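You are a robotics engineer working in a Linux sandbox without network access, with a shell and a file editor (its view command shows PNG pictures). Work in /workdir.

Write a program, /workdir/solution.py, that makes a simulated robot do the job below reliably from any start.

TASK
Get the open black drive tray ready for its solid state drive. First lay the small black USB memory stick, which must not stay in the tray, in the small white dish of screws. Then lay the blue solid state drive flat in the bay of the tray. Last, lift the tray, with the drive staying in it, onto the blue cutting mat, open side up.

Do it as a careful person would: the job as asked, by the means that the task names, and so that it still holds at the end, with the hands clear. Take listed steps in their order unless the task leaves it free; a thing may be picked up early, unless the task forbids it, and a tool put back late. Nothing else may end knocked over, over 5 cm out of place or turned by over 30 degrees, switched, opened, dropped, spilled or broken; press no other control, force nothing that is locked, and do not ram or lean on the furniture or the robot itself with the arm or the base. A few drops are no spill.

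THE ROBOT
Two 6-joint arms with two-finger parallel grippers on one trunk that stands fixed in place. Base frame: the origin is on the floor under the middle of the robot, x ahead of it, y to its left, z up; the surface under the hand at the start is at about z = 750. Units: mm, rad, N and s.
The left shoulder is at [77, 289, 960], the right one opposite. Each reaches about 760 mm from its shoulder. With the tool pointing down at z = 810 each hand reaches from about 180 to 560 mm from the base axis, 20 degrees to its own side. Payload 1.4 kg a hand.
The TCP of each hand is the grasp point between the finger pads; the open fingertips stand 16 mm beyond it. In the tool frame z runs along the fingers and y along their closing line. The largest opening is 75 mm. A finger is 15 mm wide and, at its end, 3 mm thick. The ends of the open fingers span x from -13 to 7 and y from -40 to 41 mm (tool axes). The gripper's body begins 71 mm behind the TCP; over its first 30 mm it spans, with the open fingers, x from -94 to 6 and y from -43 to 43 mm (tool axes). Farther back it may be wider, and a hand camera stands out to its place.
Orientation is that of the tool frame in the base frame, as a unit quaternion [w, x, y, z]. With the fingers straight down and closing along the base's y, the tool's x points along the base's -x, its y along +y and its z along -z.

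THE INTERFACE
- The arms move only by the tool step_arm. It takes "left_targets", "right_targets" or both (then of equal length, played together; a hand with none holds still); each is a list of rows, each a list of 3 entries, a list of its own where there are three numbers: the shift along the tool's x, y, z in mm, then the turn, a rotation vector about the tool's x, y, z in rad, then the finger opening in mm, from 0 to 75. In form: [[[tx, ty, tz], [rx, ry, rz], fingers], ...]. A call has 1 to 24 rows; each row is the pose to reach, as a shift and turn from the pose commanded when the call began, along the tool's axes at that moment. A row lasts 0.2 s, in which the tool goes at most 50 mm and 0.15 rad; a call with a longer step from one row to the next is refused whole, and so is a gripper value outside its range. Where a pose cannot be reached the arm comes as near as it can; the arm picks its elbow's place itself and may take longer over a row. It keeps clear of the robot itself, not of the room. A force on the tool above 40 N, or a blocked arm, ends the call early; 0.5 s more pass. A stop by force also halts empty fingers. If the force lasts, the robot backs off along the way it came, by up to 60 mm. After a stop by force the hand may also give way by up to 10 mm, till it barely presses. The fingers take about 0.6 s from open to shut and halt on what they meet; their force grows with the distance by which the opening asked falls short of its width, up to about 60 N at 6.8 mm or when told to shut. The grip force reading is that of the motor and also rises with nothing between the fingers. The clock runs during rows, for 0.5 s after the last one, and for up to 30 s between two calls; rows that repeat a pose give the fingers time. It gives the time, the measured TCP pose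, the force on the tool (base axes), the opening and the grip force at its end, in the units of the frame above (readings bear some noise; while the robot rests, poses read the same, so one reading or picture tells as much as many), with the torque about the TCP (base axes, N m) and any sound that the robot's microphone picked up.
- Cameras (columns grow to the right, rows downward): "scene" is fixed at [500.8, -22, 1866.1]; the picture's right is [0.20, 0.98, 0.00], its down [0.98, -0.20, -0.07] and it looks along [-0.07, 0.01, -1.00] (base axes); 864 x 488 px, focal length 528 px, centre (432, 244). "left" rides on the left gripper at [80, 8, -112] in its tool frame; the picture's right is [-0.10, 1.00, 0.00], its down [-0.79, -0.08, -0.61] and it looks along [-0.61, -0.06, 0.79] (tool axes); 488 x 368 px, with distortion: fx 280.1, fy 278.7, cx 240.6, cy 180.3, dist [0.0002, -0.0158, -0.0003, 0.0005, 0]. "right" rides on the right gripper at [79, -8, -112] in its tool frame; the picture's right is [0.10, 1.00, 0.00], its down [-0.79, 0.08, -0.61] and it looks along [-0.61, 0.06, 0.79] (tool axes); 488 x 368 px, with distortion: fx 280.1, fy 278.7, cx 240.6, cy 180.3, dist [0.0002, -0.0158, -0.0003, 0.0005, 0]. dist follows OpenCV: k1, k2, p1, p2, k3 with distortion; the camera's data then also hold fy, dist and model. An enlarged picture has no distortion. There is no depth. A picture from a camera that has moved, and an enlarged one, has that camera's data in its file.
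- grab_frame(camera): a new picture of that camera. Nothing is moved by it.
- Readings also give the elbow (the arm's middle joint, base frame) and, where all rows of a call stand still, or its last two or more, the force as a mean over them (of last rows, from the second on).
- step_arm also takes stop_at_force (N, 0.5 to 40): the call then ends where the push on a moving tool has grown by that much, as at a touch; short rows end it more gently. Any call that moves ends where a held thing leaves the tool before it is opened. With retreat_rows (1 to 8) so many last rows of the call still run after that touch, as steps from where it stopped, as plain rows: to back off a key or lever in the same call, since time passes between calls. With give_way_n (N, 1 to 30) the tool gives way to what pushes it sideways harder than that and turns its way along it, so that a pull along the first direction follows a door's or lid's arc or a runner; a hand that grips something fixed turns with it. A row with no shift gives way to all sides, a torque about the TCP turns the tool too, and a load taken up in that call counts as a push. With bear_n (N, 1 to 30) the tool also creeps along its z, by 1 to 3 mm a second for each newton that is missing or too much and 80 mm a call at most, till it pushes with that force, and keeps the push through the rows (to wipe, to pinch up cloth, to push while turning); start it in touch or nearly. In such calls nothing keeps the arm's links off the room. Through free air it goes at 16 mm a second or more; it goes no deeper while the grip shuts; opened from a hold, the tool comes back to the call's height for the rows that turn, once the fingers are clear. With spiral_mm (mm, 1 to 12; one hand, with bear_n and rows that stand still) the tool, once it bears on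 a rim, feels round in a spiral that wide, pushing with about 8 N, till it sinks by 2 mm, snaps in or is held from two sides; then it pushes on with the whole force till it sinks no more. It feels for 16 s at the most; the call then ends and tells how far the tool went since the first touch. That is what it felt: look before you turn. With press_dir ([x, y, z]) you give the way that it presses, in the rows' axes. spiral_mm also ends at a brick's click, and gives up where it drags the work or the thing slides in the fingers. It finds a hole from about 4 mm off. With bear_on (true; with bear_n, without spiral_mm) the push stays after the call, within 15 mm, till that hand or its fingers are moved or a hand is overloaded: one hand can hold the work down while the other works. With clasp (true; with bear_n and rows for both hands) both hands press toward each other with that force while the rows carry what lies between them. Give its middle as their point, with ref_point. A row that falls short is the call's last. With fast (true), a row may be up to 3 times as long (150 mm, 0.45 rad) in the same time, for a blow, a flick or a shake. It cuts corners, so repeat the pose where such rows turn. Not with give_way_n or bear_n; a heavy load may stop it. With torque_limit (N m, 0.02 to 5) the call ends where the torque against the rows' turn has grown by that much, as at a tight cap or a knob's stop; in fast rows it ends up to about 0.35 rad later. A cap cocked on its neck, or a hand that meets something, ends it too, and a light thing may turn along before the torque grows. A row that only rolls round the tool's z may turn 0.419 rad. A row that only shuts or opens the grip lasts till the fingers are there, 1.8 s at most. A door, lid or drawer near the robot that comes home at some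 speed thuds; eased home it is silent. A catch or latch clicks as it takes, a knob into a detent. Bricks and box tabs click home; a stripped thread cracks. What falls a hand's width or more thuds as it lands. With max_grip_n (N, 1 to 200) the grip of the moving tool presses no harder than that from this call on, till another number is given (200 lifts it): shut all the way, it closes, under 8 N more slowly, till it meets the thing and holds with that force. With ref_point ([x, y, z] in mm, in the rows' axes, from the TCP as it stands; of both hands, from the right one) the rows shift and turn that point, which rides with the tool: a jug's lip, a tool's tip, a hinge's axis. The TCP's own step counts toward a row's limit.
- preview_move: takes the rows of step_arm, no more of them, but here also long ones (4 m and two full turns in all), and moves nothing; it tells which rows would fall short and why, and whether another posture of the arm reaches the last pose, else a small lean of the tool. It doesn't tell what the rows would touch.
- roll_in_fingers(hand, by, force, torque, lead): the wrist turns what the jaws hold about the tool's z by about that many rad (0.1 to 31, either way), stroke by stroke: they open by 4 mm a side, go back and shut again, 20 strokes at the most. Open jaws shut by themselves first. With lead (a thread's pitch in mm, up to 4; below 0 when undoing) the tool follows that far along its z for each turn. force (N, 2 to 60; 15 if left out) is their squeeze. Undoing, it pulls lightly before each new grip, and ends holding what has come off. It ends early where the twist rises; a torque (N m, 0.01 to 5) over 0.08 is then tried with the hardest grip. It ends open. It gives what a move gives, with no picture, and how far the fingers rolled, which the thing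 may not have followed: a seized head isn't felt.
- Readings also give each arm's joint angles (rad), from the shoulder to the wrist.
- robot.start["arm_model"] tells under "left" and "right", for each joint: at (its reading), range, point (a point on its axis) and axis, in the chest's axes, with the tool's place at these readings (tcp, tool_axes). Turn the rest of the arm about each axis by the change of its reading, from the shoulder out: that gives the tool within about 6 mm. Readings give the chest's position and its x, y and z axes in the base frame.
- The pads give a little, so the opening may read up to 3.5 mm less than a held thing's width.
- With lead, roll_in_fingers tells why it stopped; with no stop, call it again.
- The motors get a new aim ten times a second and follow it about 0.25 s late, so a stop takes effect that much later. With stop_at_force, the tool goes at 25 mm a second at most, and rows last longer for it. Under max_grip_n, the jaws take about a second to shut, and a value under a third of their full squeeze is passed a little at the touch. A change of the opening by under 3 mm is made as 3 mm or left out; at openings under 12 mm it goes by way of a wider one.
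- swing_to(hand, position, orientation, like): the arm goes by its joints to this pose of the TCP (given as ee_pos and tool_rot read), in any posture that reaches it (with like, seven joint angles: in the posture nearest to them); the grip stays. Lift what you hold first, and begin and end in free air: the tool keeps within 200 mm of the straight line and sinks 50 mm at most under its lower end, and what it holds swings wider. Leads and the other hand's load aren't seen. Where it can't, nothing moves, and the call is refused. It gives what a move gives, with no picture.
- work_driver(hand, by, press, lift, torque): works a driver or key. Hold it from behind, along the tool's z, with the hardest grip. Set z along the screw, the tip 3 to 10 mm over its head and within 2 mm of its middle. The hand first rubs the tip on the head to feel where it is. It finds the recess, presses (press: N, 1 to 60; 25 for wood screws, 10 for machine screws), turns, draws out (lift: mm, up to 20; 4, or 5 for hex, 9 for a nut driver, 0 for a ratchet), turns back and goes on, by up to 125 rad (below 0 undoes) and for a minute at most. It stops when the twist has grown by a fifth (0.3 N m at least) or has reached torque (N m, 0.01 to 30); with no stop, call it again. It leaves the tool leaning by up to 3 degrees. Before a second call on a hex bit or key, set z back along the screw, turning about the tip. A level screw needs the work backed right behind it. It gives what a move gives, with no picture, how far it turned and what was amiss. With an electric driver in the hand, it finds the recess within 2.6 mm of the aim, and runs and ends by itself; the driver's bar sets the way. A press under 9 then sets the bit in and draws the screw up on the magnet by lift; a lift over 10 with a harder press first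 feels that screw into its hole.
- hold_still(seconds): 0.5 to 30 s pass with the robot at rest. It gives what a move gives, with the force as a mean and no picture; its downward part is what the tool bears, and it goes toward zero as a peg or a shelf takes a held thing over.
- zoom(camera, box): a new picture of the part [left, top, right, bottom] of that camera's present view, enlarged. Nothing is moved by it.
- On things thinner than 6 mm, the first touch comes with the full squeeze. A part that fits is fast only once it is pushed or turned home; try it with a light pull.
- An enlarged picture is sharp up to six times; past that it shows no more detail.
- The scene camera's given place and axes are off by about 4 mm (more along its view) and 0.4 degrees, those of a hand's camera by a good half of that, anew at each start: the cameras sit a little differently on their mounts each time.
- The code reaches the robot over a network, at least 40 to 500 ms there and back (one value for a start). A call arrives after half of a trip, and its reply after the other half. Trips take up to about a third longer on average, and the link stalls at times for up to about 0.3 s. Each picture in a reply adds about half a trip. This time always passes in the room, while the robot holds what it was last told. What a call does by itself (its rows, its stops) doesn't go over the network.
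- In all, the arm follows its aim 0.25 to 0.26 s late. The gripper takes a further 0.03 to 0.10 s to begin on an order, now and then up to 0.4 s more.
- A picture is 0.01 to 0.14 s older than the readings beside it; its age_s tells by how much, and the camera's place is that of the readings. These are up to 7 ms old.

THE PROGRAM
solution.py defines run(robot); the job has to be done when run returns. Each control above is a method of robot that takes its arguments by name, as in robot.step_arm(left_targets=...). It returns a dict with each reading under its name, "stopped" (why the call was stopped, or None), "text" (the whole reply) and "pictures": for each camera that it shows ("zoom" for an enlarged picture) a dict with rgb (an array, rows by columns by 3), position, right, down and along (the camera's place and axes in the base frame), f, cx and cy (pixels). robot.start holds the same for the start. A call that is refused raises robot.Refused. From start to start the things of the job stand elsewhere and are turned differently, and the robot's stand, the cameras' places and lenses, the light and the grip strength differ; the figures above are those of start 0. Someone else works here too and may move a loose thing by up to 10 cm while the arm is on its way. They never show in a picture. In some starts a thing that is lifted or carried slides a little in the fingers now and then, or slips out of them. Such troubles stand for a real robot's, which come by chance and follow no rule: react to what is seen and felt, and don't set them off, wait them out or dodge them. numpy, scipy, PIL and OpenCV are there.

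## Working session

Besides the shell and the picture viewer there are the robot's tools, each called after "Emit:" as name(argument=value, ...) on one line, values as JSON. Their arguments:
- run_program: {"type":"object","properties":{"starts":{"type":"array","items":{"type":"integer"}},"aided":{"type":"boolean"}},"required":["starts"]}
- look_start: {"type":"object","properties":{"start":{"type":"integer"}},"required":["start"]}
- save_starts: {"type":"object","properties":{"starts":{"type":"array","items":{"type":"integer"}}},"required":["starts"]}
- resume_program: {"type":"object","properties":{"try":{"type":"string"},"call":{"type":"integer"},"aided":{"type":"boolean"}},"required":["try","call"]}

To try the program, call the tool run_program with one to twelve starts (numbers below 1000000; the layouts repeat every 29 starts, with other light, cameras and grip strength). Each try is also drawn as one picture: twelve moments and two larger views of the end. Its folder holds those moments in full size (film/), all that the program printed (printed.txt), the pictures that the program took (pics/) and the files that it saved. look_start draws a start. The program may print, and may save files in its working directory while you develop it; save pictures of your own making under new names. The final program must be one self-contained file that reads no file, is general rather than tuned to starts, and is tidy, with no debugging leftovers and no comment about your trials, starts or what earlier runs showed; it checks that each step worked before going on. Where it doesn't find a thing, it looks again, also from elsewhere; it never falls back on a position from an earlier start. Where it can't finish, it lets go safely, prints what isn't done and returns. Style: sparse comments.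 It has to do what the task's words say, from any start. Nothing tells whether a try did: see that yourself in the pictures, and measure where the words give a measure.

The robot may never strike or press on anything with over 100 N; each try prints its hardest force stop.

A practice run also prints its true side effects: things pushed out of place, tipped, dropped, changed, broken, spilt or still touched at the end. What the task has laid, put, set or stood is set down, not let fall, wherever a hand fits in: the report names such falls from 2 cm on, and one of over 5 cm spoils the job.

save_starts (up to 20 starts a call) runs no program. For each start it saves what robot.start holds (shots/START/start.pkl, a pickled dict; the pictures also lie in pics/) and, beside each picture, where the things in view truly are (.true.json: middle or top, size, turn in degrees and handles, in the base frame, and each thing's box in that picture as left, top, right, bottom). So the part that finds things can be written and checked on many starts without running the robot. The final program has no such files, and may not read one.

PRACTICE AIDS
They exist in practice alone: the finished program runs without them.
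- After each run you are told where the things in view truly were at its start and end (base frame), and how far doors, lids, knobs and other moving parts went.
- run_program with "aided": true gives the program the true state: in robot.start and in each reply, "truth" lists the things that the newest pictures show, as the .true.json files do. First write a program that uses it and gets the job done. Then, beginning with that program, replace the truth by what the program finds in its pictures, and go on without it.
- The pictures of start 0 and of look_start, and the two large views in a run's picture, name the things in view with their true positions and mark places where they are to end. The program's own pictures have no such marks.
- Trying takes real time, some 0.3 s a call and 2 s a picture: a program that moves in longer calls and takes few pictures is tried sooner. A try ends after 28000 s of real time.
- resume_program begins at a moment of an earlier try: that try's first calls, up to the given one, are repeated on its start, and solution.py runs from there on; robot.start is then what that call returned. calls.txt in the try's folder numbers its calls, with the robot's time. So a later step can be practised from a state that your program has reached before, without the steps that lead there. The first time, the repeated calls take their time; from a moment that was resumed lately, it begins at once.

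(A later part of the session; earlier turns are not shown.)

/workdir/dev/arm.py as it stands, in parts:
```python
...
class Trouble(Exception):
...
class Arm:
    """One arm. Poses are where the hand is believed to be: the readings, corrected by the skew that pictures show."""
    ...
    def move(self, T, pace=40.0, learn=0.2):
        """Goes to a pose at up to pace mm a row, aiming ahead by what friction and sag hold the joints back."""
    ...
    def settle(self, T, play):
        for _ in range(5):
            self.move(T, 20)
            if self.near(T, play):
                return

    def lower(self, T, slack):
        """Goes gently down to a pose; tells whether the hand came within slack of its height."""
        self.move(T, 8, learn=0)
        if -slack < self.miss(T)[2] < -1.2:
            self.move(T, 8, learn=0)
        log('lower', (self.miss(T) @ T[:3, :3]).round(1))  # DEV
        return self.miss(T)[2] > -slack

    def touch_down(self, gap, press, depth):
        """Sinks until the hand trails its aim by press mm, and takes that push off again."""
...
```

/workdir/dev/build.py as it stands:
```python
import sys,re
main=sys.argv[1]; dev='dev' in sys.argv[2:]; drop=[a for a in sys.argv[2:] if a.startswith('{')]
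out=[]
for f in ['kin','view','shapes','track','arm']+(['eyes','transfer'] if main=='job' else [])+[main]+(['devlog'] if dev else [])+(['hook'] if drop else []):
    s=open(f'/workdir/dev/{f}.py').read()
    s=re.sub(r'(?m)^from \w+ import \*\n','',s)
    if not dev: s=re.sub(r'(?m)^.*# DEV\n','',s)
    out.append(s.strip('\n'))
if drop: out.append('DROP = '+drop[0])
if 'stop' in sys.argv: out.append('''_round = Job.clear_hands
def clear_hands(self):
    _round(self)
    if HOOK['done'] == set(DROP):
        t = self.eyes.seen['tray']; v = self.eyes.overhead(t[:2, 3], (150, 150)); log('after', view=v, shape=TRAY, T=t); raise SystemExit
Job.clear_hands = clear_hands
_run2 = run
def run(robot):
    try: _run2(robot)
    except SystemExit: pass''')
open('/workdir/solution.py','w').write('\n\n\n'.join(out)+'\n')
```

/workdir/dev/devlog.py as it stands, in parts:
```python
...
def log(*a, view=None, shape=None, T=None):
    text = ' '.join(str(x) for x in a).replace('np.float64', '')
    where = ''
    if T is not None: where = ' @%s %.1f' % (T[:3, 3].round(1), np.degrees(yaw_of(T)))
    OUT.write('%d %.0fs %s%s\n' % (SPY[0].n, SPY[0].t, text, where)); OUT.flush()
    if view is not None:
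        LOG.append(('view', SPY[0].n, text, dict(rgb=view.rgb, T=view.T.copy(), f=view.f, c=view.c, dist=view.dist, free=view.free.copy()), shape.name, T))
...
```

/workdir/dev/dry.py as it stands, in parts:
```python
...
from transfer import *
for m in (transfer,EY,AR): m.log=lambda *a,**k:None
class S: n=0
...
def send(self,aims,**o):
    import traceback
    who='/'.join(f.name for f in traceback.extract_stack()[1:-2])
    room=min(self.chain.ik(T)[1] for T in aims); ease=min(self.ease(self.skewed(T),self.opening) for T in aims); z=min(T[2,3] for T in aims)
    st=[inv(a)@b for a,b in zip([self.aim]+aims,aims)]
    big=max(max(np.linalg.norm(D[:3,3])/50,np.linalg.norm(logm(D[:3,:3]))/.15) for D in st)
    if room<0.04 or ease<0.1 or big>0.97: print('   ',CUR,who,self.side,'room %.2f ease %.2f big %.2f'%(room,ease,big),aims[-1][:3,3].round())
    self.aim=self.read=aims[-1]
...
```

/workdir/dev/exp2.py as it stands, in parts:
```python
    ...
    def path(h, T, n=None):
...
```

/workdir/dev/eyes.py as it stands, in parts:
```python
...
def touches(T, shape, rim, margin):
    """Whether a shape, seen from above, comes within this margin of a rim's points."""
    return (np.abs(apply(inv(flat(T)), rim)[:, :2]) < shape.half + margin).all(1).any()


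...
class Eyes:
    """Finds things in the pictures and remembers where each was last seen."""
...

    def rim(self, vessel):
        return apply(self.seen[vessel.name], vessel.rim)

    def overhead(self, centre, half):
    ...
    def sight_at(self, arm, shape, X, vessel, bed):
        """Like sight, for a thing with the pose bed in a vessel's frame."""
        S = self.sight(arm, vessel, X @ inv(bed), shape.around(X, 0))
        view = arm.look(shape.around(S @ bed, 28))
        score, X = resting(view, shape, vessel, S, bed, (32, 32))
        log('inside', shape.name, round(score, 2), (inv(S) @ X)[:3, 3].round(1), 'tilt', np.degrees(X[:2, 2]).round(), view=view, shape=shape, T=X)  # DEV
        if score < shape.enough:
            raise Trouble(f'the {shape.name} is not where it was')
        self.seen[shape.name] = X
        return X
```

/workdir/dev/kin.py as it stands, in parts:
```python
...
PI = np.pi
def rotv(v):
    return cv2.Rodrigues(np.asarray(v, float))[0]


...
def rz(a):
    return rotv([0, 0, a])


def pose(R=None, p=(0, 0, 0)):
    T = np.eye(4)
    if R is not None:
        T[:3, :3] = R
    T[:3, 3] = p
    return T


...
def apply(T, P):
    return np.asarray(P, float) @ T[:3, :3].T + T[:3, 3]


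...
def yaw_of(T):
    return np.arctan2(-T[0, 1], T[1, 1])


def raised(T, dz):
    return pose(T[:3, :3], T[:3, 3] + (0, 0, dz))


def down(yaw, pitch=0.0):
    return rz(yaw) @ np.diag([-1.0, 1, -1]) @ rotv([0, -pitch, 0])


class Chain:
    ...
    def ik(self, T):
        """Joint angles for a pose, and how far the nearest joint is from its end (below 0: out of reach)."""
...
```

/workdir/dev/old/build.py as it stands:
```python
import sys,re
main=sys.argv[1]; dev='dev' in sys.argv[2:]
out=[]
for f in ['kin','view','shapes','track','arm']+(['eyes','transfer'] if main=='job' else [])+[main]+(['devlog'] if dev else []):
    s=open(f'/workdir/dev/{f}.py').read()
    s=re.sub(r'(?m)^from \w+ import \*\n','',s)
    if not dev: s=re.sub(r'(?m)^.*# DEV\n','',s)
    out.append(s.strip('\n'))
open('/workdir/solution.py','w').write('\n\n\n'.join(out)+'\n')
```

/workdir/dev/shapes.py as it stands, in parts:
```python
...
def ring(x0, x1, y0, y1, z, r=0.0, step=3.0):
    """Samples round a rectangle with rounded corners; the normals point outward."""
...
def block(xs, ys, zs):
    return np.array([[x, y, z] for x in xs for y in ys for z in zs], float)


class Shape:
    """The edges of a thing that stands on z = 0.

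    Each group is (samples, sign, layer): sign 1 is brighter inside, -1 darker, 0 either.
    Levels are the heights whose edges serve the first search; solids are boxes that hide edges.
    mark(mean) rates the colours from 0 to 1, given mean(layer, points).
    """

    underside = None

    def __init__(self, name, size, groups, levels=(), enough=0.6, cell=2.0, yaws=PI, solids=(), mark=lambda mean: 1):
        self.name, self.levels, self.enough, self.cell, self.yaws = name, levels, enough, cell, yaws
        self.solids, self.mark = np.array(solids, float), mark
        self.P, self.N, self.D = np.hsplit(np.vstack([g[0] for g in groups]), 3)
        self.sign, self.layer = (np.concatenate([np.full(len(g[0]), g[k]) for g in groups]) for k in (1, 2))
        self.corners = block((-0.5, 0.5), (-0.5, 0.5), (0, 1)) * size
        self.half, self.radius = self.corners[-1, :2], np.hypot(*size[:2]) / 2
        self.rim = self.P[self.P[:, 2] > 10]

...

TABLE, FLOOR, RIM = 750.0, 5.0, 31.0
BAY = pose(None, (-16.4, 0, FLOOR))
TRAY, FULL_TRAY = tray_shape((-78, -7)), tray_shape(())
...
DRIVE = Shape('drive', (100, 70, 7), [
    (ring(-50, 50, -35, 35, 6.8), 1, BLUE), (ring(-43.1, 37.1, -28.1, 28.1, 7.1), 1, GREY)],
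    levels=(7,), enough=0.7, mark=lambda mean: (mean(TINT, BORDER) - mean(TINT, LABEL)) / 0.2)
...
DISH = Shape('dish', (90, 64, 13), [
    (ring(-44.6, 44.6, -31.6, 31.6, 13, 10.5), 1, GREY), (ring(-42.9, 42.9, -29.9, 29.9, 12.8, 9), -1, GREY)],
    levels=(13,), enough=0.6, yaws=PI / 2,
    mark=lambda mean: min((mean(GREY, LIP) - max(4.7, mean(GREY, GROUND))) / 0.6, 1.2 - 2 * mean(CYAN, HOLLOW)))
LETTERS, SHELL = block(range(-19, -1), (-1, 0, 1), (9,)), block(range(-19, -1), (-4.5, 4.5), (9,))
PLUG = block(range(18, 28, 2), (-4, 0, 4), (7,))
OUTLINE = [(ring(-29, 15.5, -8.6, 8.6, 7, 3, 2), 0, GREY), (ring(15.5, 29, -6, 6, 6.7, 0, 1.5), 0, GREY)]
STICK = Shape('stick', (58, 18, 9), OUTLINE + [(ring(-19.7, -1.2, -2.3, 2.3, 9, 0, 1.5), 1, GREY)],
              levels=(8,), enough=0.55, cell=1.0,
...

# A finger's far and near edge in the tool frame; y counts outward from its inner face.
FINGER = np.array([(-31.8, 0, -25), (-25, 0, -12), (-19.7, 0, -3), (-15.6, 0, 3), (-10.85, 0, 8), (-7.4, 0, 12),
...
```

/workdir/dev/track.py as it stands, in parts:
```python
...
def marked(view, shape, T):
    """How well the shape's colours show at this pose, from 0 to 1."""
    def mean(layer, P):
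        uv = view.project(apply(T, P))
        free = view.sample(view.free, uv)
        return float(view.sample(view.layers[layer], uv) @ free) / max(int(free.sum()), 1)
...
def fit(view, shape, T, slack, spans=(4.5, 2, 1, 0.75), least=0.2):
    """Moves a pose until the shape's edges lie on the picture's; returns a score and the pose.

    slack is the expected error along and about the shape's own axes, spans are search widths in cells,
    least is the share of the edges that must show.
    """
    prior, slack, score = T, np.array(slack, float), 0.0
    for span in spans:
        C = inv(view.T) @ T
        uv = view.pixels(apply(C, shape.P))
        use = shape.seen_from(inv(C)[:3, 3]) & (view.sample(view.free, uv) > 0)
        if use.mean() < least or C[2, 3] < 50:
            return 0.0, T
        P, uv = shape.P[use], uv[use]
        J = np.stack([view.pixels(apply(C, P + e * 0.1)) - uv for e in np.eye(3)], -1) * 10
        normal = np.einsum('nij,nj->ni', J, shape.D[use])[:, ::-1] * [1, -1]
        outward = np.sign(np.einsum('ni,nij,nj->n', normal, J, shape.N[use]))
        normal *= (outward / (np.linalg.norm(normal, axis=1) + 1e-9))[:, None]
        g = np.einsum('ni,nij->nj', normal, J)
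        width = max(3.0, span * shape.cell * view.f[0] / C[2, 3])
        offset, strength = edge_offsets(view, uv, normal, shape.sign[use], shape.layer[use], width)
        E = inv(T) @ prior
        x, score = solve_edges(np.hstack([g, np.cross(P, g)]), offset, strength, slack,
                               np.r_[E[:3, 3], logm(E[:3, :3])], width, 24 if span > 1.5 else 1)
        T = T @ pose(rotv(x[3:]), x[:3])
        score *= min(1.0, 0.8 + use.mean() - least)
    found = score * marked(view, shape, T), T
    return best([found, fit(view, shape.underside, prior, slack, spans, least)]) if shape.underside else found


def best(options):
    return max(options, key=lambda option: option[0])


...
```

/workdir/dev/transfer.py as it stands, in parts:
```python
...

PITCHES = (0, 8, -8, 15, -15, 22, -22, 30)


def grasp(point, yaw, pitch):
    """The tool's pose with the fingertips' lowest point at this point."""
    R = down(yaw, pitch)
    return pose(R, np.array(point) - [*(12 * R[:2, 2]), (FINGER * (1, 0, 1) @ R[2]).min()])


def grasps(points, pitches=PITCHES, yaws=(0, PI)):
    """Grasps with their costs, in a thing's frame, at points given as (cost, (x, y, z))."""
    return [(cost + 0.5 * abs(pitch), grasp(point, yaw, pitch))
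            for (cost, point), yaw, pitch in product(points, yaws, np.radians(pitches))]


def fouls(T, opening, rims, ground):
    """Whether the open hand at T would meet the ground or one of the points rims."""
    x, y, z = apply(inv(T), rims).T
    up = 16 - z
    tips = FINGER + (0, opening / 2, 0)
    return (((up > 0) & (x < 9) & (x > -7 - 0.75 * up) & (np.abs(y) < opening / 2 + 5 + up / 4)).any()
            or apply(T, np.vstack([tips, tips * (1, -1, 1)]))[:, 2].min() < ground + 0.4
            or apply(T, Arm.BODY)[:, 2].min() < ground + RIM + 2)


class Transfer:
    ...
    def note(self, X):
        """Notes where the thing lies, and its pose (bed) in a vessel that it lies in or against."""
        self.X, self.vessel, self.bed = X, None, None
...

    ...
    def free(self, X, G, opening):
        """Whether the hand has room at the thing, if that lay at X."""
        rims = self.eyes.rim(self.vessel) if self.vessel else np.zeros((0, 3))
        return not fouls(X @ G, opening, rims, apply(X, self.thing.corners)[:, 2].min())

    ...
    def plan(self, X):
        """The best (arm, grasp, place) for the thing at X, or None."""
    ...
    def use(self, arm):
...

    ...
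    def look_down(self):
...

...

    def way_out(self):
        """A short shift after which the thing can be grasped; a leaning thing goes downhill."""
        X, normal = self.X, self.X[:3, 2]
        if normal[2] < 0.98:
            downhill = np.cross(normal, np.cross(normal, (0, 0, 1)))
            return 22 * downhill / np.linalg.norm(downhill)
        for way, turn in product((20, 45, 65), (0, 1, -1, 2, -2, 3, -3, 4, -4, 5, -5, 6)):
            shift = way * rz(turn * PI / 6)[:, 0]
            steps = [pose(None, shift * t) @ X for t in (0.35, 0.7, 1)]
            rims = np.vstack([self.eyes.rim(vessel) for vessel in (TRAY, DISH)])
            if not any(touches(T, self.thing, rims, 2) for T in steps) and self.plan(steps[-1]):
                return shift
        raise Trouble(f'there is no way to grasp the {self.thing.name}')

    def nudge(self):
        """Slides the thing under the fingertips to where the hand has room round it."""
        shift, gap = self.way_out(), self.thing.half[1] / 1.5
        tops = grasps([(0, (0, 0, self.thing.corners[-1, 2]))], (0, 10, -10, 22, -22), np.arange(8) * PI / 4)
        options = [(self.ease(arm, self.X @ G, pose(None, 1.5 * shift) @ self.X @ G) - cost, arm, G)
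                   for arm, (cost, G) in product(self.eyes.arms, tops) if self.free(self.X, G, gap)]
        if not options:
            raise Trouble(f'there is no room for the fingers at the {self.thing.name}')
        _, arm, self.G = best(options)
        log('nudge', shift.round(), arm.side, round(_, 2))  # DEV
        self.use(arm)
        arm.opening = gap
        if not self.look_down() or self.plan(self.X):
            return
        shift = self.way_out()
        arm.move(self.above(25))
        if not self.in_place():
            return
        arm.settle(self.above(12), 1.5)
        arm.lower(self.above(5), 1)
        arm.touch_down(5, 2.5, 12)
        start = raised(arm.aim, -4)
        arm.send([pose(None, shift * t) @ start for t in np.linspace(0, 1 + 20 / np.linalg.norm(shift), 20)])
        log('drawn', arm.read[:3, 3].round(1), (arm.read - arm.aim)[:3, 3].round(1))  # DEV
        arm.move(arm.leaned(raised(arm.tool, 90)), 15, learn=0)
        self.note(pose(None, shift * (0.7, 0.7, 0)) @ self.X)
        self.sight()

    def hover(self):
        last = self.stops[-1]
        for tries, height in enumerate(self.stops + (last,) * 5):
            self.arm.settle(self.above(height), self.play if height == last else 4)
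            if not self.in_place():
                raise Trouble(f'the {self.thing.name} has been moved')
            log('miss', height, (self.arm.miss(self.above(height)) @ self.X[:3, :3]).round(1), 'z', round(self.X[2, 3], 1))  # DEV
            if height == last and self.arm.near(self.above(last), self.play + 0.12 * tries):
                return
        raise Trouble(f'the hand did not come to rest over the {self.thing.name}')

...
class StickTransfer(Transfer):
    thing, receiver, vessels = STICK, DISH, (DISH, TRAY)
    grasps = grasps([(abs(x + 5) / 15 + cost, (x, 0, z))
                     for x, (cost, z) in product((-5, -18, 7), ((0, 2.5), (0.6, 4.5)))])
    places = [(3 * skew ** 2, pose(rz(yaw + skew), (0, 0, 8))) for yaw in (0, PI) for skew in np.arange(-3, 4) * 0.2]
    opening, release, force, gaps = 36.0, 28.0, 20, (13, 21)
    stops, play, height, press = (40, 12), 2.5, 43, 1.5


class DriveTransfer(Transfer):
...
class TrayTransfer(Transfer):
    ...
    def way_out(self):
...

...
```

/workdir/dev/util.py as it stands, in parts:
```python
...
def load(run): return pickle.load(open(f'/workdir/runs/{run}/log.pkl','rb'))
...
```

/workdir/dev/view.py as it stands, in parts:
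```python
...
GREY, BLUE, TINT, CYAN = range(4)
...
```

```bash
cd /workdir/dev; cat > t28.py <<'E'
import pickle,numpy as np,collections
np.set_printoptions(suppress=True,linewidth=200,precision=2)
R=pickle.load(open('/tmp/blank.pkl','rb'))
for r in R:
    r['dy']=abs((r['yaw']-r['tr']['yaw']+90)%180-90); r['true']=r['d']<24 and r['dy']<12; t=r['tr'].get('tilt',0); r['pose']='A' if t<45 else 'B' if t>135 else 'C'
print(collections.Counter((r['pose'],r['tr'].get('tilt')//10*10) for r in R))
G=collections.defaultdict(list)
for r in R: G[r['run'],r['n'],r['text']].append(r)
F=('s','let','plug','side','tint','green','tip','shell')
for p in 'ABC':
  for kinds in (('beside','area','close','resting'),('inside','sight','sweep'),('in',)):
    a=[max(c,key=lambda r:r['s']) for g in G.values() if (c:=[r for r in g if r['true'] and r['pose']==p and r['face']==p and r['kind'] in kinds])]
    if a: print(p,kinds[0],len(a),' '.join(f"{f}{np.percentile([r[f] for r in a],[0,5,50,100])}" for f in F))
for p in 'ABC':
    a=sorted([r for r in R if r['d']>35 and r['face']==p],key=lambda r:-r['s']); seen=set(); print('false',p)
    for r in a:
        if (r['run'],r['kind']) in seen: continue
        seen.add((r['run'],r['kind'])); print('  ',r['run'],r['n'],r['kind'],round(r['d']),' '.join(f'{f} {r[f]:.2f}' for f in F))
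        if len(seen)>11: break
E
python3 t28.py
```

```text
Counter({('A', 0): 5761, ('B', 180): 1483, ('C', 90): 580, ('B', 150): 387, ('B', 170): 262, ('A', 10): 6})
A beside 73 s[0.66 0.67 0.78 0.91] let[0.16 0.28 0.43 0.79] plug[0.23 0.27 0.49 0.95] side[-0.9  -0.75 -0.03  0.69] tint[-0.07 -0.06  0.    0.08] green[-0.04 -0.02 -0.    0.03] tip[0.06 0.07 0.28 0.81] shell[4.3  4.4  4.75 5.11]
A inside 173 s[0.65 0.68 0.76 0.94] let[0.17 0.31 0.53 0.99] plug[-0.28 -0.15  0.34  1.28] side[-0.9  -0.71 -0.35  0.6 ] tint[-0.08 -0.05  0.01  0.1 ] green[-0.07 -0.04 -0.    0.06] tip[-4.85 -0.54  0.04  0.73] shell[4.09 4.25 4.7  5.32]
A in 98 s[0.63 0.7  0.76 0.82] let[0.24 0.31 0.6  0.81] plug[-0.23  0.03  0.41  1.3 ] side[-4.19 -0.24  0.9   1.64] tint[-0.08 -0.06  0.    0.09] green[-0.03 -0.01  0.    0.03] tip[-0.53 -0.47  0.08  0.93] shell[3.81 3.89 4.16 4.76]
B beside 65 s[0.65 0.69 0.76 0.94] let[-0.4 -0.4 -0.   0.3] plug[0.34 0.37 0.58 1.09] side[-0.61 -0.59 -0.23  0.57] tint[-0.04 -0.03 -0.02  0.01] green[-0.02 -0.01 -0.    0.  ] tip[0.36 0.41 0.69 1.09] shell[4.21 4.33 4.76 5.1 ]
B inside 37 s[0.68 0.72 0.84 0.92] let[-0.02 -0.02  0.01  0.16] plug[0.06 0.27 0.56 1.03] side[-0.7  -0.68 -0.37 -0.08] tint[-0.04 -0.04 -0.02  0.01] green[-0.01 -0.01 -0.    0.01] tip[-0.32 -0.04  0.46  0.71] shell[4.29 4.35 4.67 5.13]
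B in 6 s[0.84 0.85 0.88 0.92] let[0.04 0.04 0.07 0.09] plug[0.24 0.24 0.98 1.14] side[-0.06  0.1   1.    1.22] tint[-0.   -0.    0.    0.02] green[-0.02 -0.02 -0.01  0.01] tip[0.18 0.2  0.63 0.9 ] shell[4.07 4.09 4.13 4.24]
C beside 5 s[0.65 0.66 0.78 0.8 ] let[-0.36 -0.35 -0.19 -0.15] plug[0.15 0.15 0.25 0.31] side[0.11 0.13 0.19 0.21] tint[-0.01 -0.01 -0.   -0.  ] green[0.   0.   0.03 0.03] tip[0.7  0.7  0.74 0.81] shell[4.14 4.15 4.17 4.2 ]
false A
   016_start25 57 sweep 63 s 0.72 let 0.25 plug 0.03 side 0.31 tint 0.08 green 0.02 tip -4.24 shell 3.88
   015_start21 150 beside 459 s 0.70 let -0.04 plug -0.05 side -1.04 tint 0.19 green 0.03 tip 0.01 shell 5.22
   016_start54 182 beside 384 s 0.70 let 0.08 plug 0.10 side -0.45 tint 0.30 green -0.01 tip -0.01 shell 4.69
   016_start54 190 area 379 s 0.69 let 0.04 plug 0.07 side -0.55 tint 0.30 green -0.00 tip 0.06 shell 4.70
   016_start25 51 beside 88 s 0.67 let 0.34 plug 0.88 side -3.82 tint -0.01 green 0.03 tip -0.05 shell 3.82
   016_start54 183 resting 371 s 0.67 let 0.05 plug 0.16 side -0.46 tint 0.32 green -0.01 tip 0.03 shell 4.68
   015_start27 122 beside 375 s 0.66 let 0.06 plug -0.24 side 0.30 tint 0.04 green -0.09 tip -0.40 shell 4.31
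   016_start25 90 sight 182 s 0.65 let 0.05 plug -0.06 side -0.08 tint 0.10 green -0.00 tip -0.22 shell 3.92
   015_start25 134 beside 170 s 0.64 let 0.11 plug 0.75 side 0.04 tint -0.01 green -0.07 tip 0.77 shell 3.84
   015_start29 160 beside 378 s 0.63 let 0.14 plug 0.09 side 0.42 tint 0.02 green 0.01 tip -0.01 shell 4.18
   012_start18 20 inside 35 s 0.63 let 0.48 plug -0.01 side -0.17 tint -0.05 green 0.03 tip -0.33 shell 4.63
   014_start26 9 beside 83 s 0.62 let 0.09 plug -0.05 side 0.56 tint 0.02 green -0.02 tip -0.13 shell 3.98
false B
   016_start54 190 area 378 s 0.83 let 0.05 plug 0.08 side -0.55 tint 0.30 green -0.01 tip 0.07 shell 4.69
   015_start21 150 beside 459 s 0.83 let -0.07 plug -0.08 side -1.07 tint 0.18 green 0.04 tip 0.01 shell 5.25
   016_start54 182 beside 384 s 0.82 let 0.08 plug 0.07 side -0.46 tint 0.30 green -0.01 tip -0.04 shell 4.69
   016_start54 183 resting 370 s 0.80 let 0.05 plug 0.16 side -0.46 tint 0.31 green -0.01 tip 0.02 shell 4.68
   016_start25 57 sweep 63 s 0.79 let 0.24 plug 0.02 side 0.32 tint 0.07 green 0.02 tip -4.24 shell 3.89
   016_start25 51 beside 100 s 0.75 let 0.14 plug -0.14 side -4.01 tint 0.00 green 0.03 tip -4.84 shell 4.01
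   016_start25 90 sight 182 s 0.74 let 0.04 plug -0.06 side -0.07 tint 0.10 green -0.00 tip -0.22 shell 3.92
   015_start27 161 beside 375 s 0.73 let -0.01 plug -0.24 side 0.25 tint 0.04 green -0.08 tip -0.34 shell 4.30
   016_start30 185 beside 409 s 0.71 let -0.13 plug 0.24 side -0.31 tint 0.15 green 0.08 tip 0.26 shell 4.60
   014_start22 47 beside 424 s 0.68 let 0.01 plug 0.01 side -0.01 tint 0.16 green 0.03 tip 0.01 shell 5.20
   015_start29 47 sweep 151 s 0.68 let -0.19 plug -0.26 side 0.28 tint 0.15 green 0.07 tip -0.39 shell 4.40
   015_start30 56 sweep 52 s 0.68 let -0.21 plug 1.31 side -0.04 tint -0.00 green 0.02 tip 1.16 shell 4.31
false C
   016_start25 40 area 163 s 0.83 let -0.19 plug -0.21 side -0.08 tint -0.01 green 0.01 tip -0.39 shell 4.95
   015_start25 58 area 85 s 0.80 let -0.20 plug -0.08 side -0.09 tint -0.01 green 0.01 tip -0.16 shell 4.96
   016_start25 63 sweep 60 s 0.80 let -0.17 plug -0.34 side -0.05 tint 0.06 green 0.05 tip -4.18 shell 4.23
   016_start36 9 resting 204 s 0.80 let -0.29 plug -0.25 side -0.73 tint -0.04 green 0.01 tip -0.18 shell 4.89
   015_start29 9 beside 358 s 0.78 let -0.62 plug -0.58 side -0.21 tint -0.03 green -0.01 tip -0.03 shell 5.42
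   012_start12 4 inside 282 s 0.78 let -0.54 plug -0.42 side -0.60 tint 0.01 green 0.01 tip -0.10 shell 5.56
   015_start25 54 beside 81 s 0.78 let -0.29 plug -0.20 side -0.03 tint -0.00 green 0.00 tip -0.23 shell 4.98
   016_start25 74 beside 153 s 0.76 let -0.29 plug -0.19 side -0.02 tint -0.01 green 0.01 tip -0.23 shell 4.96
   015_start21 123 beside 212 s 0.76 let -0.39 plug -0.14 side -0.41 tint 0.10 green 0.00 tip -0.02 shell 4.43
   013_start25 6 inside 273 s 0.75 let -0.21 plug -0.26 side -0.13 tint -0.00 green 0.00 tip -0.22 shell 4.96
   015_start27 122 beside 372 s 0.75 let -0.34 plug -0.36 side 0.02 tint -0.03 green 0.07 tip -0.13 shell 4.48
   016_start36 42 area 117 s 0.72 let -0.06 plug 0.11 side -0.57 tint -0.04 green 0.00 tip 0.47 shell 4.78
```

```bash
cd /workdir/dev; python3 - <<'E'
def sub(f,a,b):
    s=open(f).read(); assert s.count(a)==1,(f,a,s.count(a)); open(f,'w').write(s.replace(a,b))
s=open('shapes.py').read()
a=s.index('LETTERS, SHELL'); b=s.index("# A finger's far")
s=s[:a]+'''STICK = stick_shape(8.6, 6, 7, lambda mean: 0.55 + 2 * (mean(GREY, LETTERS) - mean(GREY, SHELL)),
                    (ring(-19.7, -1.2, -2.3, 2.3, 9, 0, 1.5), 1, GREY))
STICK.tumbled = (
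    stick_shape(8.6, 6, 7, lambda mean: min(0.65 + mean(GREY, PLUG) - mean(GREY, SHELL), 0.9)),
    stick_shape(4.4, 2.3, 15, lambda mean: min(0.4 + mean(GREY, PLUG_EDGE) - mean(GREY, SHELL_EDGE), 0.9)))

'''+s[b:]
s=s.replace('''TABLE, FLOOR, RIM = 750.0''','''def stick_shape(body, plug, z, mark, *more):
    """The stick with these half widths at height z."""
    outline = np.vstack([ring(-29, 15.5, -body, body, z, 3, 2), ring(15.5, 29, -plug, plug, z - 0.3, 0, 1.5)])
    return Shape('stick', (58, 18, 9), [(outline, 0, GREY), *more], levels=(8,), enough=0.55, cell=1.0,
                 mark=lambda mean: min(mark(mean), 1.7 - 6 * mean(TINT, SHELL)))


TABLE, FLOOR, RIM = 750.0''')
s=s.replace('''STICK = stick_shape(8.6''','''LETTERS, SHELL = block(range(-19, -1), (-1, 0, 1), (9,)), block(range(-19, -1), (-4.5, 4.5), (9,))
PLUG, PLUG_EDGE = block(range(18, 28), (-4, 0, 4), (7,)), block(range(18, 28), (-1, 0, 1), (15,))
SHELL_EDGE = block(range(-25, 12), (-2, 0, 2), (17,))
STICK = stick_shape(8.6''')
s=s.replace('''points).
    """

    underside = None
''','''points).
    tumbled holds the same thing's shapes when it lies on another side.
    """

    tumbled = ()
''')
open('shapes.py','w').write(s)
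sub('track.py',"""    found = score * marked(view, shape, T), T
    return best([found, fit(view, shape.underside, prior, slack, spans, least)]) if shape.underside else found
""","""    others = [fit(view, other, prior, slack, spans, least) for other in shape.tumbled]
    return best([(score * marked(view, shape, T), T)] + others)
""")
sub('eyes.py',"""        if score < shape.enough:
            raise Trouble(f'the {shape.name} is not where it was')""","""        if score < 0.9 * shape.enough:
            raise Trouble(f'the {shape.name} is not where it was')""")

s=open('transfer.py').read()
s=s.replace('''def grasp(point, yaw, pitch):
    """The tool's pose with the fingertips' lowest point at this point."""
    R = down(yaw, pitch)
''','''def grasp(point, R):
    """The tool's pose with the fingertips' lowest point at this point."""
''').replace('''def grasps(points, pitches=PITCHES, yaws=(0, PI)):''','''def grasps(points, pitches=PITCHES):''').replace('''grasp(point, yaw, pitch))
            for (cost, point), yaw, pitch in product(points, yaws, np''','''grasp(point, down(yaw, pitch)))
            for (cost, point), yaw, pitch in product(points, (0, PI), np''')
s=s.replace('''PITCHES = (0, 8, -8, 15, -15, 22, -22, 30)
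''','''PITCHES = (0, 8, -8, 15, -15, 22, -22, 30)
NEARLY_SHUT = 6.0
''')
s=s.replace('''def fouls(''','''def backed(T, way):
    return T @ pose(None, (0, 0, -way))


def fouls(''')
s=s.replace('''        rims = self.eyes.rim(self.vessel) if self.vessel else np.zeros((0, 3))
        return not fouls(X @ G, opening, rims, apply(X, self.thing.corners)[:, 2].min())''','''        return not fouls(X @ G, opening, self.eyes.rims(self.thing), apply(X, self.thing.corners)[:, 2].min())''')
a=s.index('    def way_out(self):'); b=s.index('    def hover(self):')
s=s[:a]+'''    def ways_out(self):
        """Short shifts after which the thing can be grasped; a leaning thing goes downhill."""
        X, normal = self.X, self.X[:3, 2]
        if normal[2] < 0.98:
            downhill = np.cross(normal, np.cross(normal, (0, 0, 1)))
            return [22 * downhill / np.linalg.norm(downhill)]
        rims = self.eyes.rims(self.thing)
        for way in (25, 45, 70):
            shifts = [way * rz(yaw_of(X) + turn * PI / 4)[:, 0] for turn in range(8)]
            shifts = [shift for shift in shifts
                      if not any(touches(pose(None, shift * t) @ X, self.thing, rims, 2) for t in (0.35, 0.7, 1))
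                      and self.plan(pose(None, shift * 0.8) @ X)]
            if shifts:
                return shifts
        return []

    def contact(self, arms):
        """The best (arm, fingertips' pose, stroke) to slide the thing out: from behind it, or else from on top."""
        X, options = self.X, []
        for shift in self.ways_out():
            way = shift @ X[:3, :3] / np.linalg.norm(shift)
            stroke = shift + 13 * X[:3, :3] @ way
            points = [(0.8, (0, 0, self.thing.corners[-1, 2]))]
            if X[2, 2] > 0.98:
                points.append((0, (0, 0, 4) - way * (15 + min(self.thing.half / (np.abs(way[:2]) + 1e-6)))))
            for (cost, point), lean, turn in product(points, (0, -0.3, 0.2, 0.4, 0.55, 0.7), range(8)):
                G = grasp(point, rotv(lean * np.cross((0, 0, 1), way)) @ down(turn * PI / 4))
                if self.free(X, G, NEARLY_SHUT) and self.free(pose(None, stroke) @ X, G, NEARLY_SHUT):
                    A, B = X @ G, pose(None, stroke) @ X @ G
                    for arm in arms:
                        ease = min(arm.ease(T, NEARLY_SHUT) for T in (A, B, backed(A, 50), raised(B, 40)))
                        if ease > 0.3:
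                            options.append((ease - cost - abs(lean) / 2 - np.abs(way[:2]).sum(), arm, G, stroke))
        if not options:
            raise Trouble(f'there is no room for the fingers at the {self.thing.name}')
        _, arm, G, stroke = best(options); log('contact', arm.side, round(_, 2), apply(G, (0, 0, 16)).round(), (X @ G)[:3, 2].round(2), round(np.degrees(yaw_of(X @ G))), stroke.round())  # DEV
        return best(options)[1:]

    def nudge(self):
        """Slides the thing with the fingertips to where the hand has room round it."""
        arm, G, _ = self.contact(self.eyes.arms)
        self.use(arm)
        self.G, arm.opening = grasp((0, 0, 0), down(yaw_of(G))), NEARLY_SHUT
        if not self.look_down() or self.plan(self.X):
            return
        _, G, stroke = self.contact([arm])
        start = raised(self.X @ G, 4)
        arm.move(backed(start, 50), 25)
        arm.settle(backed(start, 12), 1.5)
        arm.lower(start, 1)
        arm.touch_down(4, 2.5, 15)
        on_top = (np.abs(apply(G, (0, 0, 16))[:2]) < self.thing.half).all()
        start = raised(arm.aim, -5 if on_top else 1.5)
        arm.send([start] + [pose(None, stroke * t) @ start for t in np.linspace(0, 1, 20)])
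        log('drawn', arm.read[:3, 3].round(1), (arm.read - arm.aim)[:3, 3].round(1))  # DEV
        arm.move(raised(arm.tool, 40), 12, learn=0)
        self.note(pose(None, stroke * (0.6, 0.6, 0)) @ self.X)
        self.look_down()

'''+s[b:]
s=s.replace('''    def way_out(self):
        raise Trouble('the tray is out of reach')''','''    def nudge(self):
        raise Trouble('the tray is out of reach')''')
s=s.replace("36.0, 28.0, 20, (13, 21)","36.0, 28.0, 20, (6, 21)")
open('transfer.py','w').write(s)
sub('eyes.py','''    def rim(self, vessel):
        return apply(self.seen[vessel.name], vessel.rim)
''','''    def rims(self, but):
        return np.vstack([apply(self.seen[v.name], v.rim) for v in (DISH, TRAY) if v.name != but.name])
''')
E
grep -n "\.rim(" *.py | grep -v "^t[0-9]"; sed -i "s/^for m in (transfer,EY,AR): m.log=lambda \*a,\*\*k:None/for m in (transfer,EY,AR): m.log=lambda *a,**k:(print('      ',*a) if a[0]=='contact' else None)/" dry.py;  export OMP_NUM_THREADS=1 OPENBLAS_NUM_THREADS=1; time python3 dry.py 0 7 25 ; time python3 dry.py 1 7 21 22 25 5 ; python3 dry.py 2 7 21 22 25 5
```

```text
    (7, 'drive') no plan [213. 172.]
       contact left -0.93 [0. 1. 7.] [-0.2   0.   -0.98] -44 [58. -0.  0.]
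       contact left -0.93 [0. 1. 7.] [-0.2   0.   -0.98] -44 [58. -0.  0.]
    (25, 'drive') no plan [234. 197.]
       contact left -0.2 [ 0. 52.  5.] [-0.34  0.19 -0.92] -30 [ 33. -19.   0.]
       contact left -0.2 [ 0. 52.  5.] [-0.34  0.19 -0.92] -30 [ 33. -19.   0.]
    (22, 'drive') no plan [145. 132.]
    (22, 'drive') there is no room for the fingers at the drive [145. 132.]
    (7, 'drive') no plan [229. 186.]
       contact left -0.22 [ 0. 52.  5.] [-0.39  0.   -0.92] 0 [38. -0.  0.]
       contact left -0.22 [ 0. 52.  5.] [-0.39  0.   -0.92] 0 [38. -0.  0.]
    (21, 'drive') on [-31.   -0.    1.5]
    (25, 'drive') no plan [234. 272.]
       contact left -0.34 [ 0. 52.  5.] [-0.34  0.19 -0.92] -30 [ 33. -19.   0.]
       contact left -0.34 [ 0. 52.  5.] [-0.34  0.19 -0.92] -30 [ 33. -19.   0.]
real	0m5.637s
user	0m5.566s
sys	0m0.036s

real	0m6.314s
user	0m6.250s
sys	0m0.048s
```

```bash
cd /workdir/dev; cat > t26.py <<'E'
import sys; sys.path.insert(0,'/workdir/dev')
from util import *
import builtins; builtins.log=lambda *a,**k:None; builtins.LOG=[]
from job import *
class R: pass
r=R(); r.start=pickle.load(open('/workdir/shots/7/start.pkl','rb'))
arms=[Arm(r,'left'),Arm(r,'right')]; eyes=Eyes(r,arms)
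X=pose(rz(np.radians(90)),(213,172,750)); F=pose(rz(np.radians(28)),(362,-46,750))
eyes.seen['tray']=F; eyes.seen['dish']=pose(None,(405,-212,750))
t=DriveTransfer(eyes,X,F)
out=[]
for way in ((0,-1,0),(.707,-.707,0),(-.707,-.707,0)):
  way=np.array(way,float); point=(0, 0, 4) - way * (15 + min(DRIVE.half / (np.abs(way[:2]) + 1e-6)))
  for lean,turn in product((0.2,0.3,0.4,0.45,0.5,0.55,0.62,0.7,0.8),range(16)):
    G = grasp(point, rotv(lean * np.cross((0, 0, 1), way)) @ down(turn * PI / 8)); A=X@G
    for arm in arms:
        out.append((round(min(arm.ease(A,6),arm.ease(backed(A,50),6)),2),arm.side,way,lean,turn,t.free(X,G,6),round(arm.chain.ik(A)[1],2)))
for o in sorted(out,key=lambda o:-o[0])[:25]: print(o)
for dx in range(0,50,5): print(dx,bool(t.plan(pose(None,(dx,0,0))@X)),end='; ')
E
python3 t26.py | sed 's/np.float64//g;s/array//'
```

```text
((0.86), 'left', ([ 0., -1.,  0.]), 0.8, 12, False, (0.54))
((0.63), 'left', ([ 0., -1.,  0.]), 0.7, 12, False, (0.63))
((0.56), 'left', ([ 0., -1.,  0.]), 0.8, 11, False, (0.53))
((0.56), 'left', ([ 0., -1.,  0.]), 0.8, 13, False, (0.55))
((0.5), 'left', ([-0.71, -0.71,  0.  ]), 0.7, 12, False, (0.57))
((0.42), 'left', ([ 0., -1.,  0.]), 0.62, 12, False, (0.7))
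((0.39), 'left', ([ 0., -1.,  0.]), 0.8, 0, True, (0.24))
((0.39), 'left', ([ 0., -1.,  0.]), 0.8, 8, True, (0.53))
((0.38), 'left', ([ 0.71, -0.71,  0.  ]), 0.8, 13, False, (0.71))
((0.38), 'left', ([-0.71, -0.71,  0.  ]), 0.8, 11, False, (0.48))
((0.38), 'right', ([-0.71, -0.71,  0.  ]), 0.8, 11, False, (0.48))
((0.37), 'left', ([ 0., -1.,  0.]), 0.8, 10, False, (0.53))
((0.37), 'left', ([ 0., -1.,  0.]), 0.8, 14, False, (0.56))
((0.34), 'left', ([-0.71, -0.71,  0.  ]), 0.62, 12, False, (0.65))
((0.31), 'left', ([ 0., -1.,  0.]), 0.8, 9, False, (0.53))
((0.31), 'left', ([ 0., -1.,  0.]), 0.8, 15, False, (0.57))
((0.3), 'left', ([ 0., -1.,  0.]), 0.7, 11, False, (0.62))
((0.3), 'left', ([ 0., -1.,  0.]), 0.7, 13, False, (0.64))
((0.29), 'right', ([-0.71, -0.71,  0.  ]), 0.62, 12, False, (0.62))
((0.27), 'left', ([ 0.71, -0.71,  0.  ]), 0.62, 12, False, (0.64))
((0.24), 'left', ([ 0., -1.,  0.]), 0.55, 12, False, (0.77))
((0.23), 'left', ([-0.71, -0.71,  0.  ]), 0.8, 12, False, (0.48))
((0.2), 'left', ([ 0.71, -0.71,  0.  ]), 0.55, 12, False, (0.62))
((0.2), 'left', ([-0.71, -0.71,  0.  ]), 0.55, 12, False, (0.71))
((0.2), 'right', ([-0.71, -0.71,  0.  ]), 0.55, 12, False, (0.57))
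0 False; 5 False; 10 False; 15 False; 20 False; 25 False; 30 False; 35 True; 40 True; 45 True; 
```

```bash
cd /workdir/dev; python3 build.py job dev
```

```text
(no output)
```

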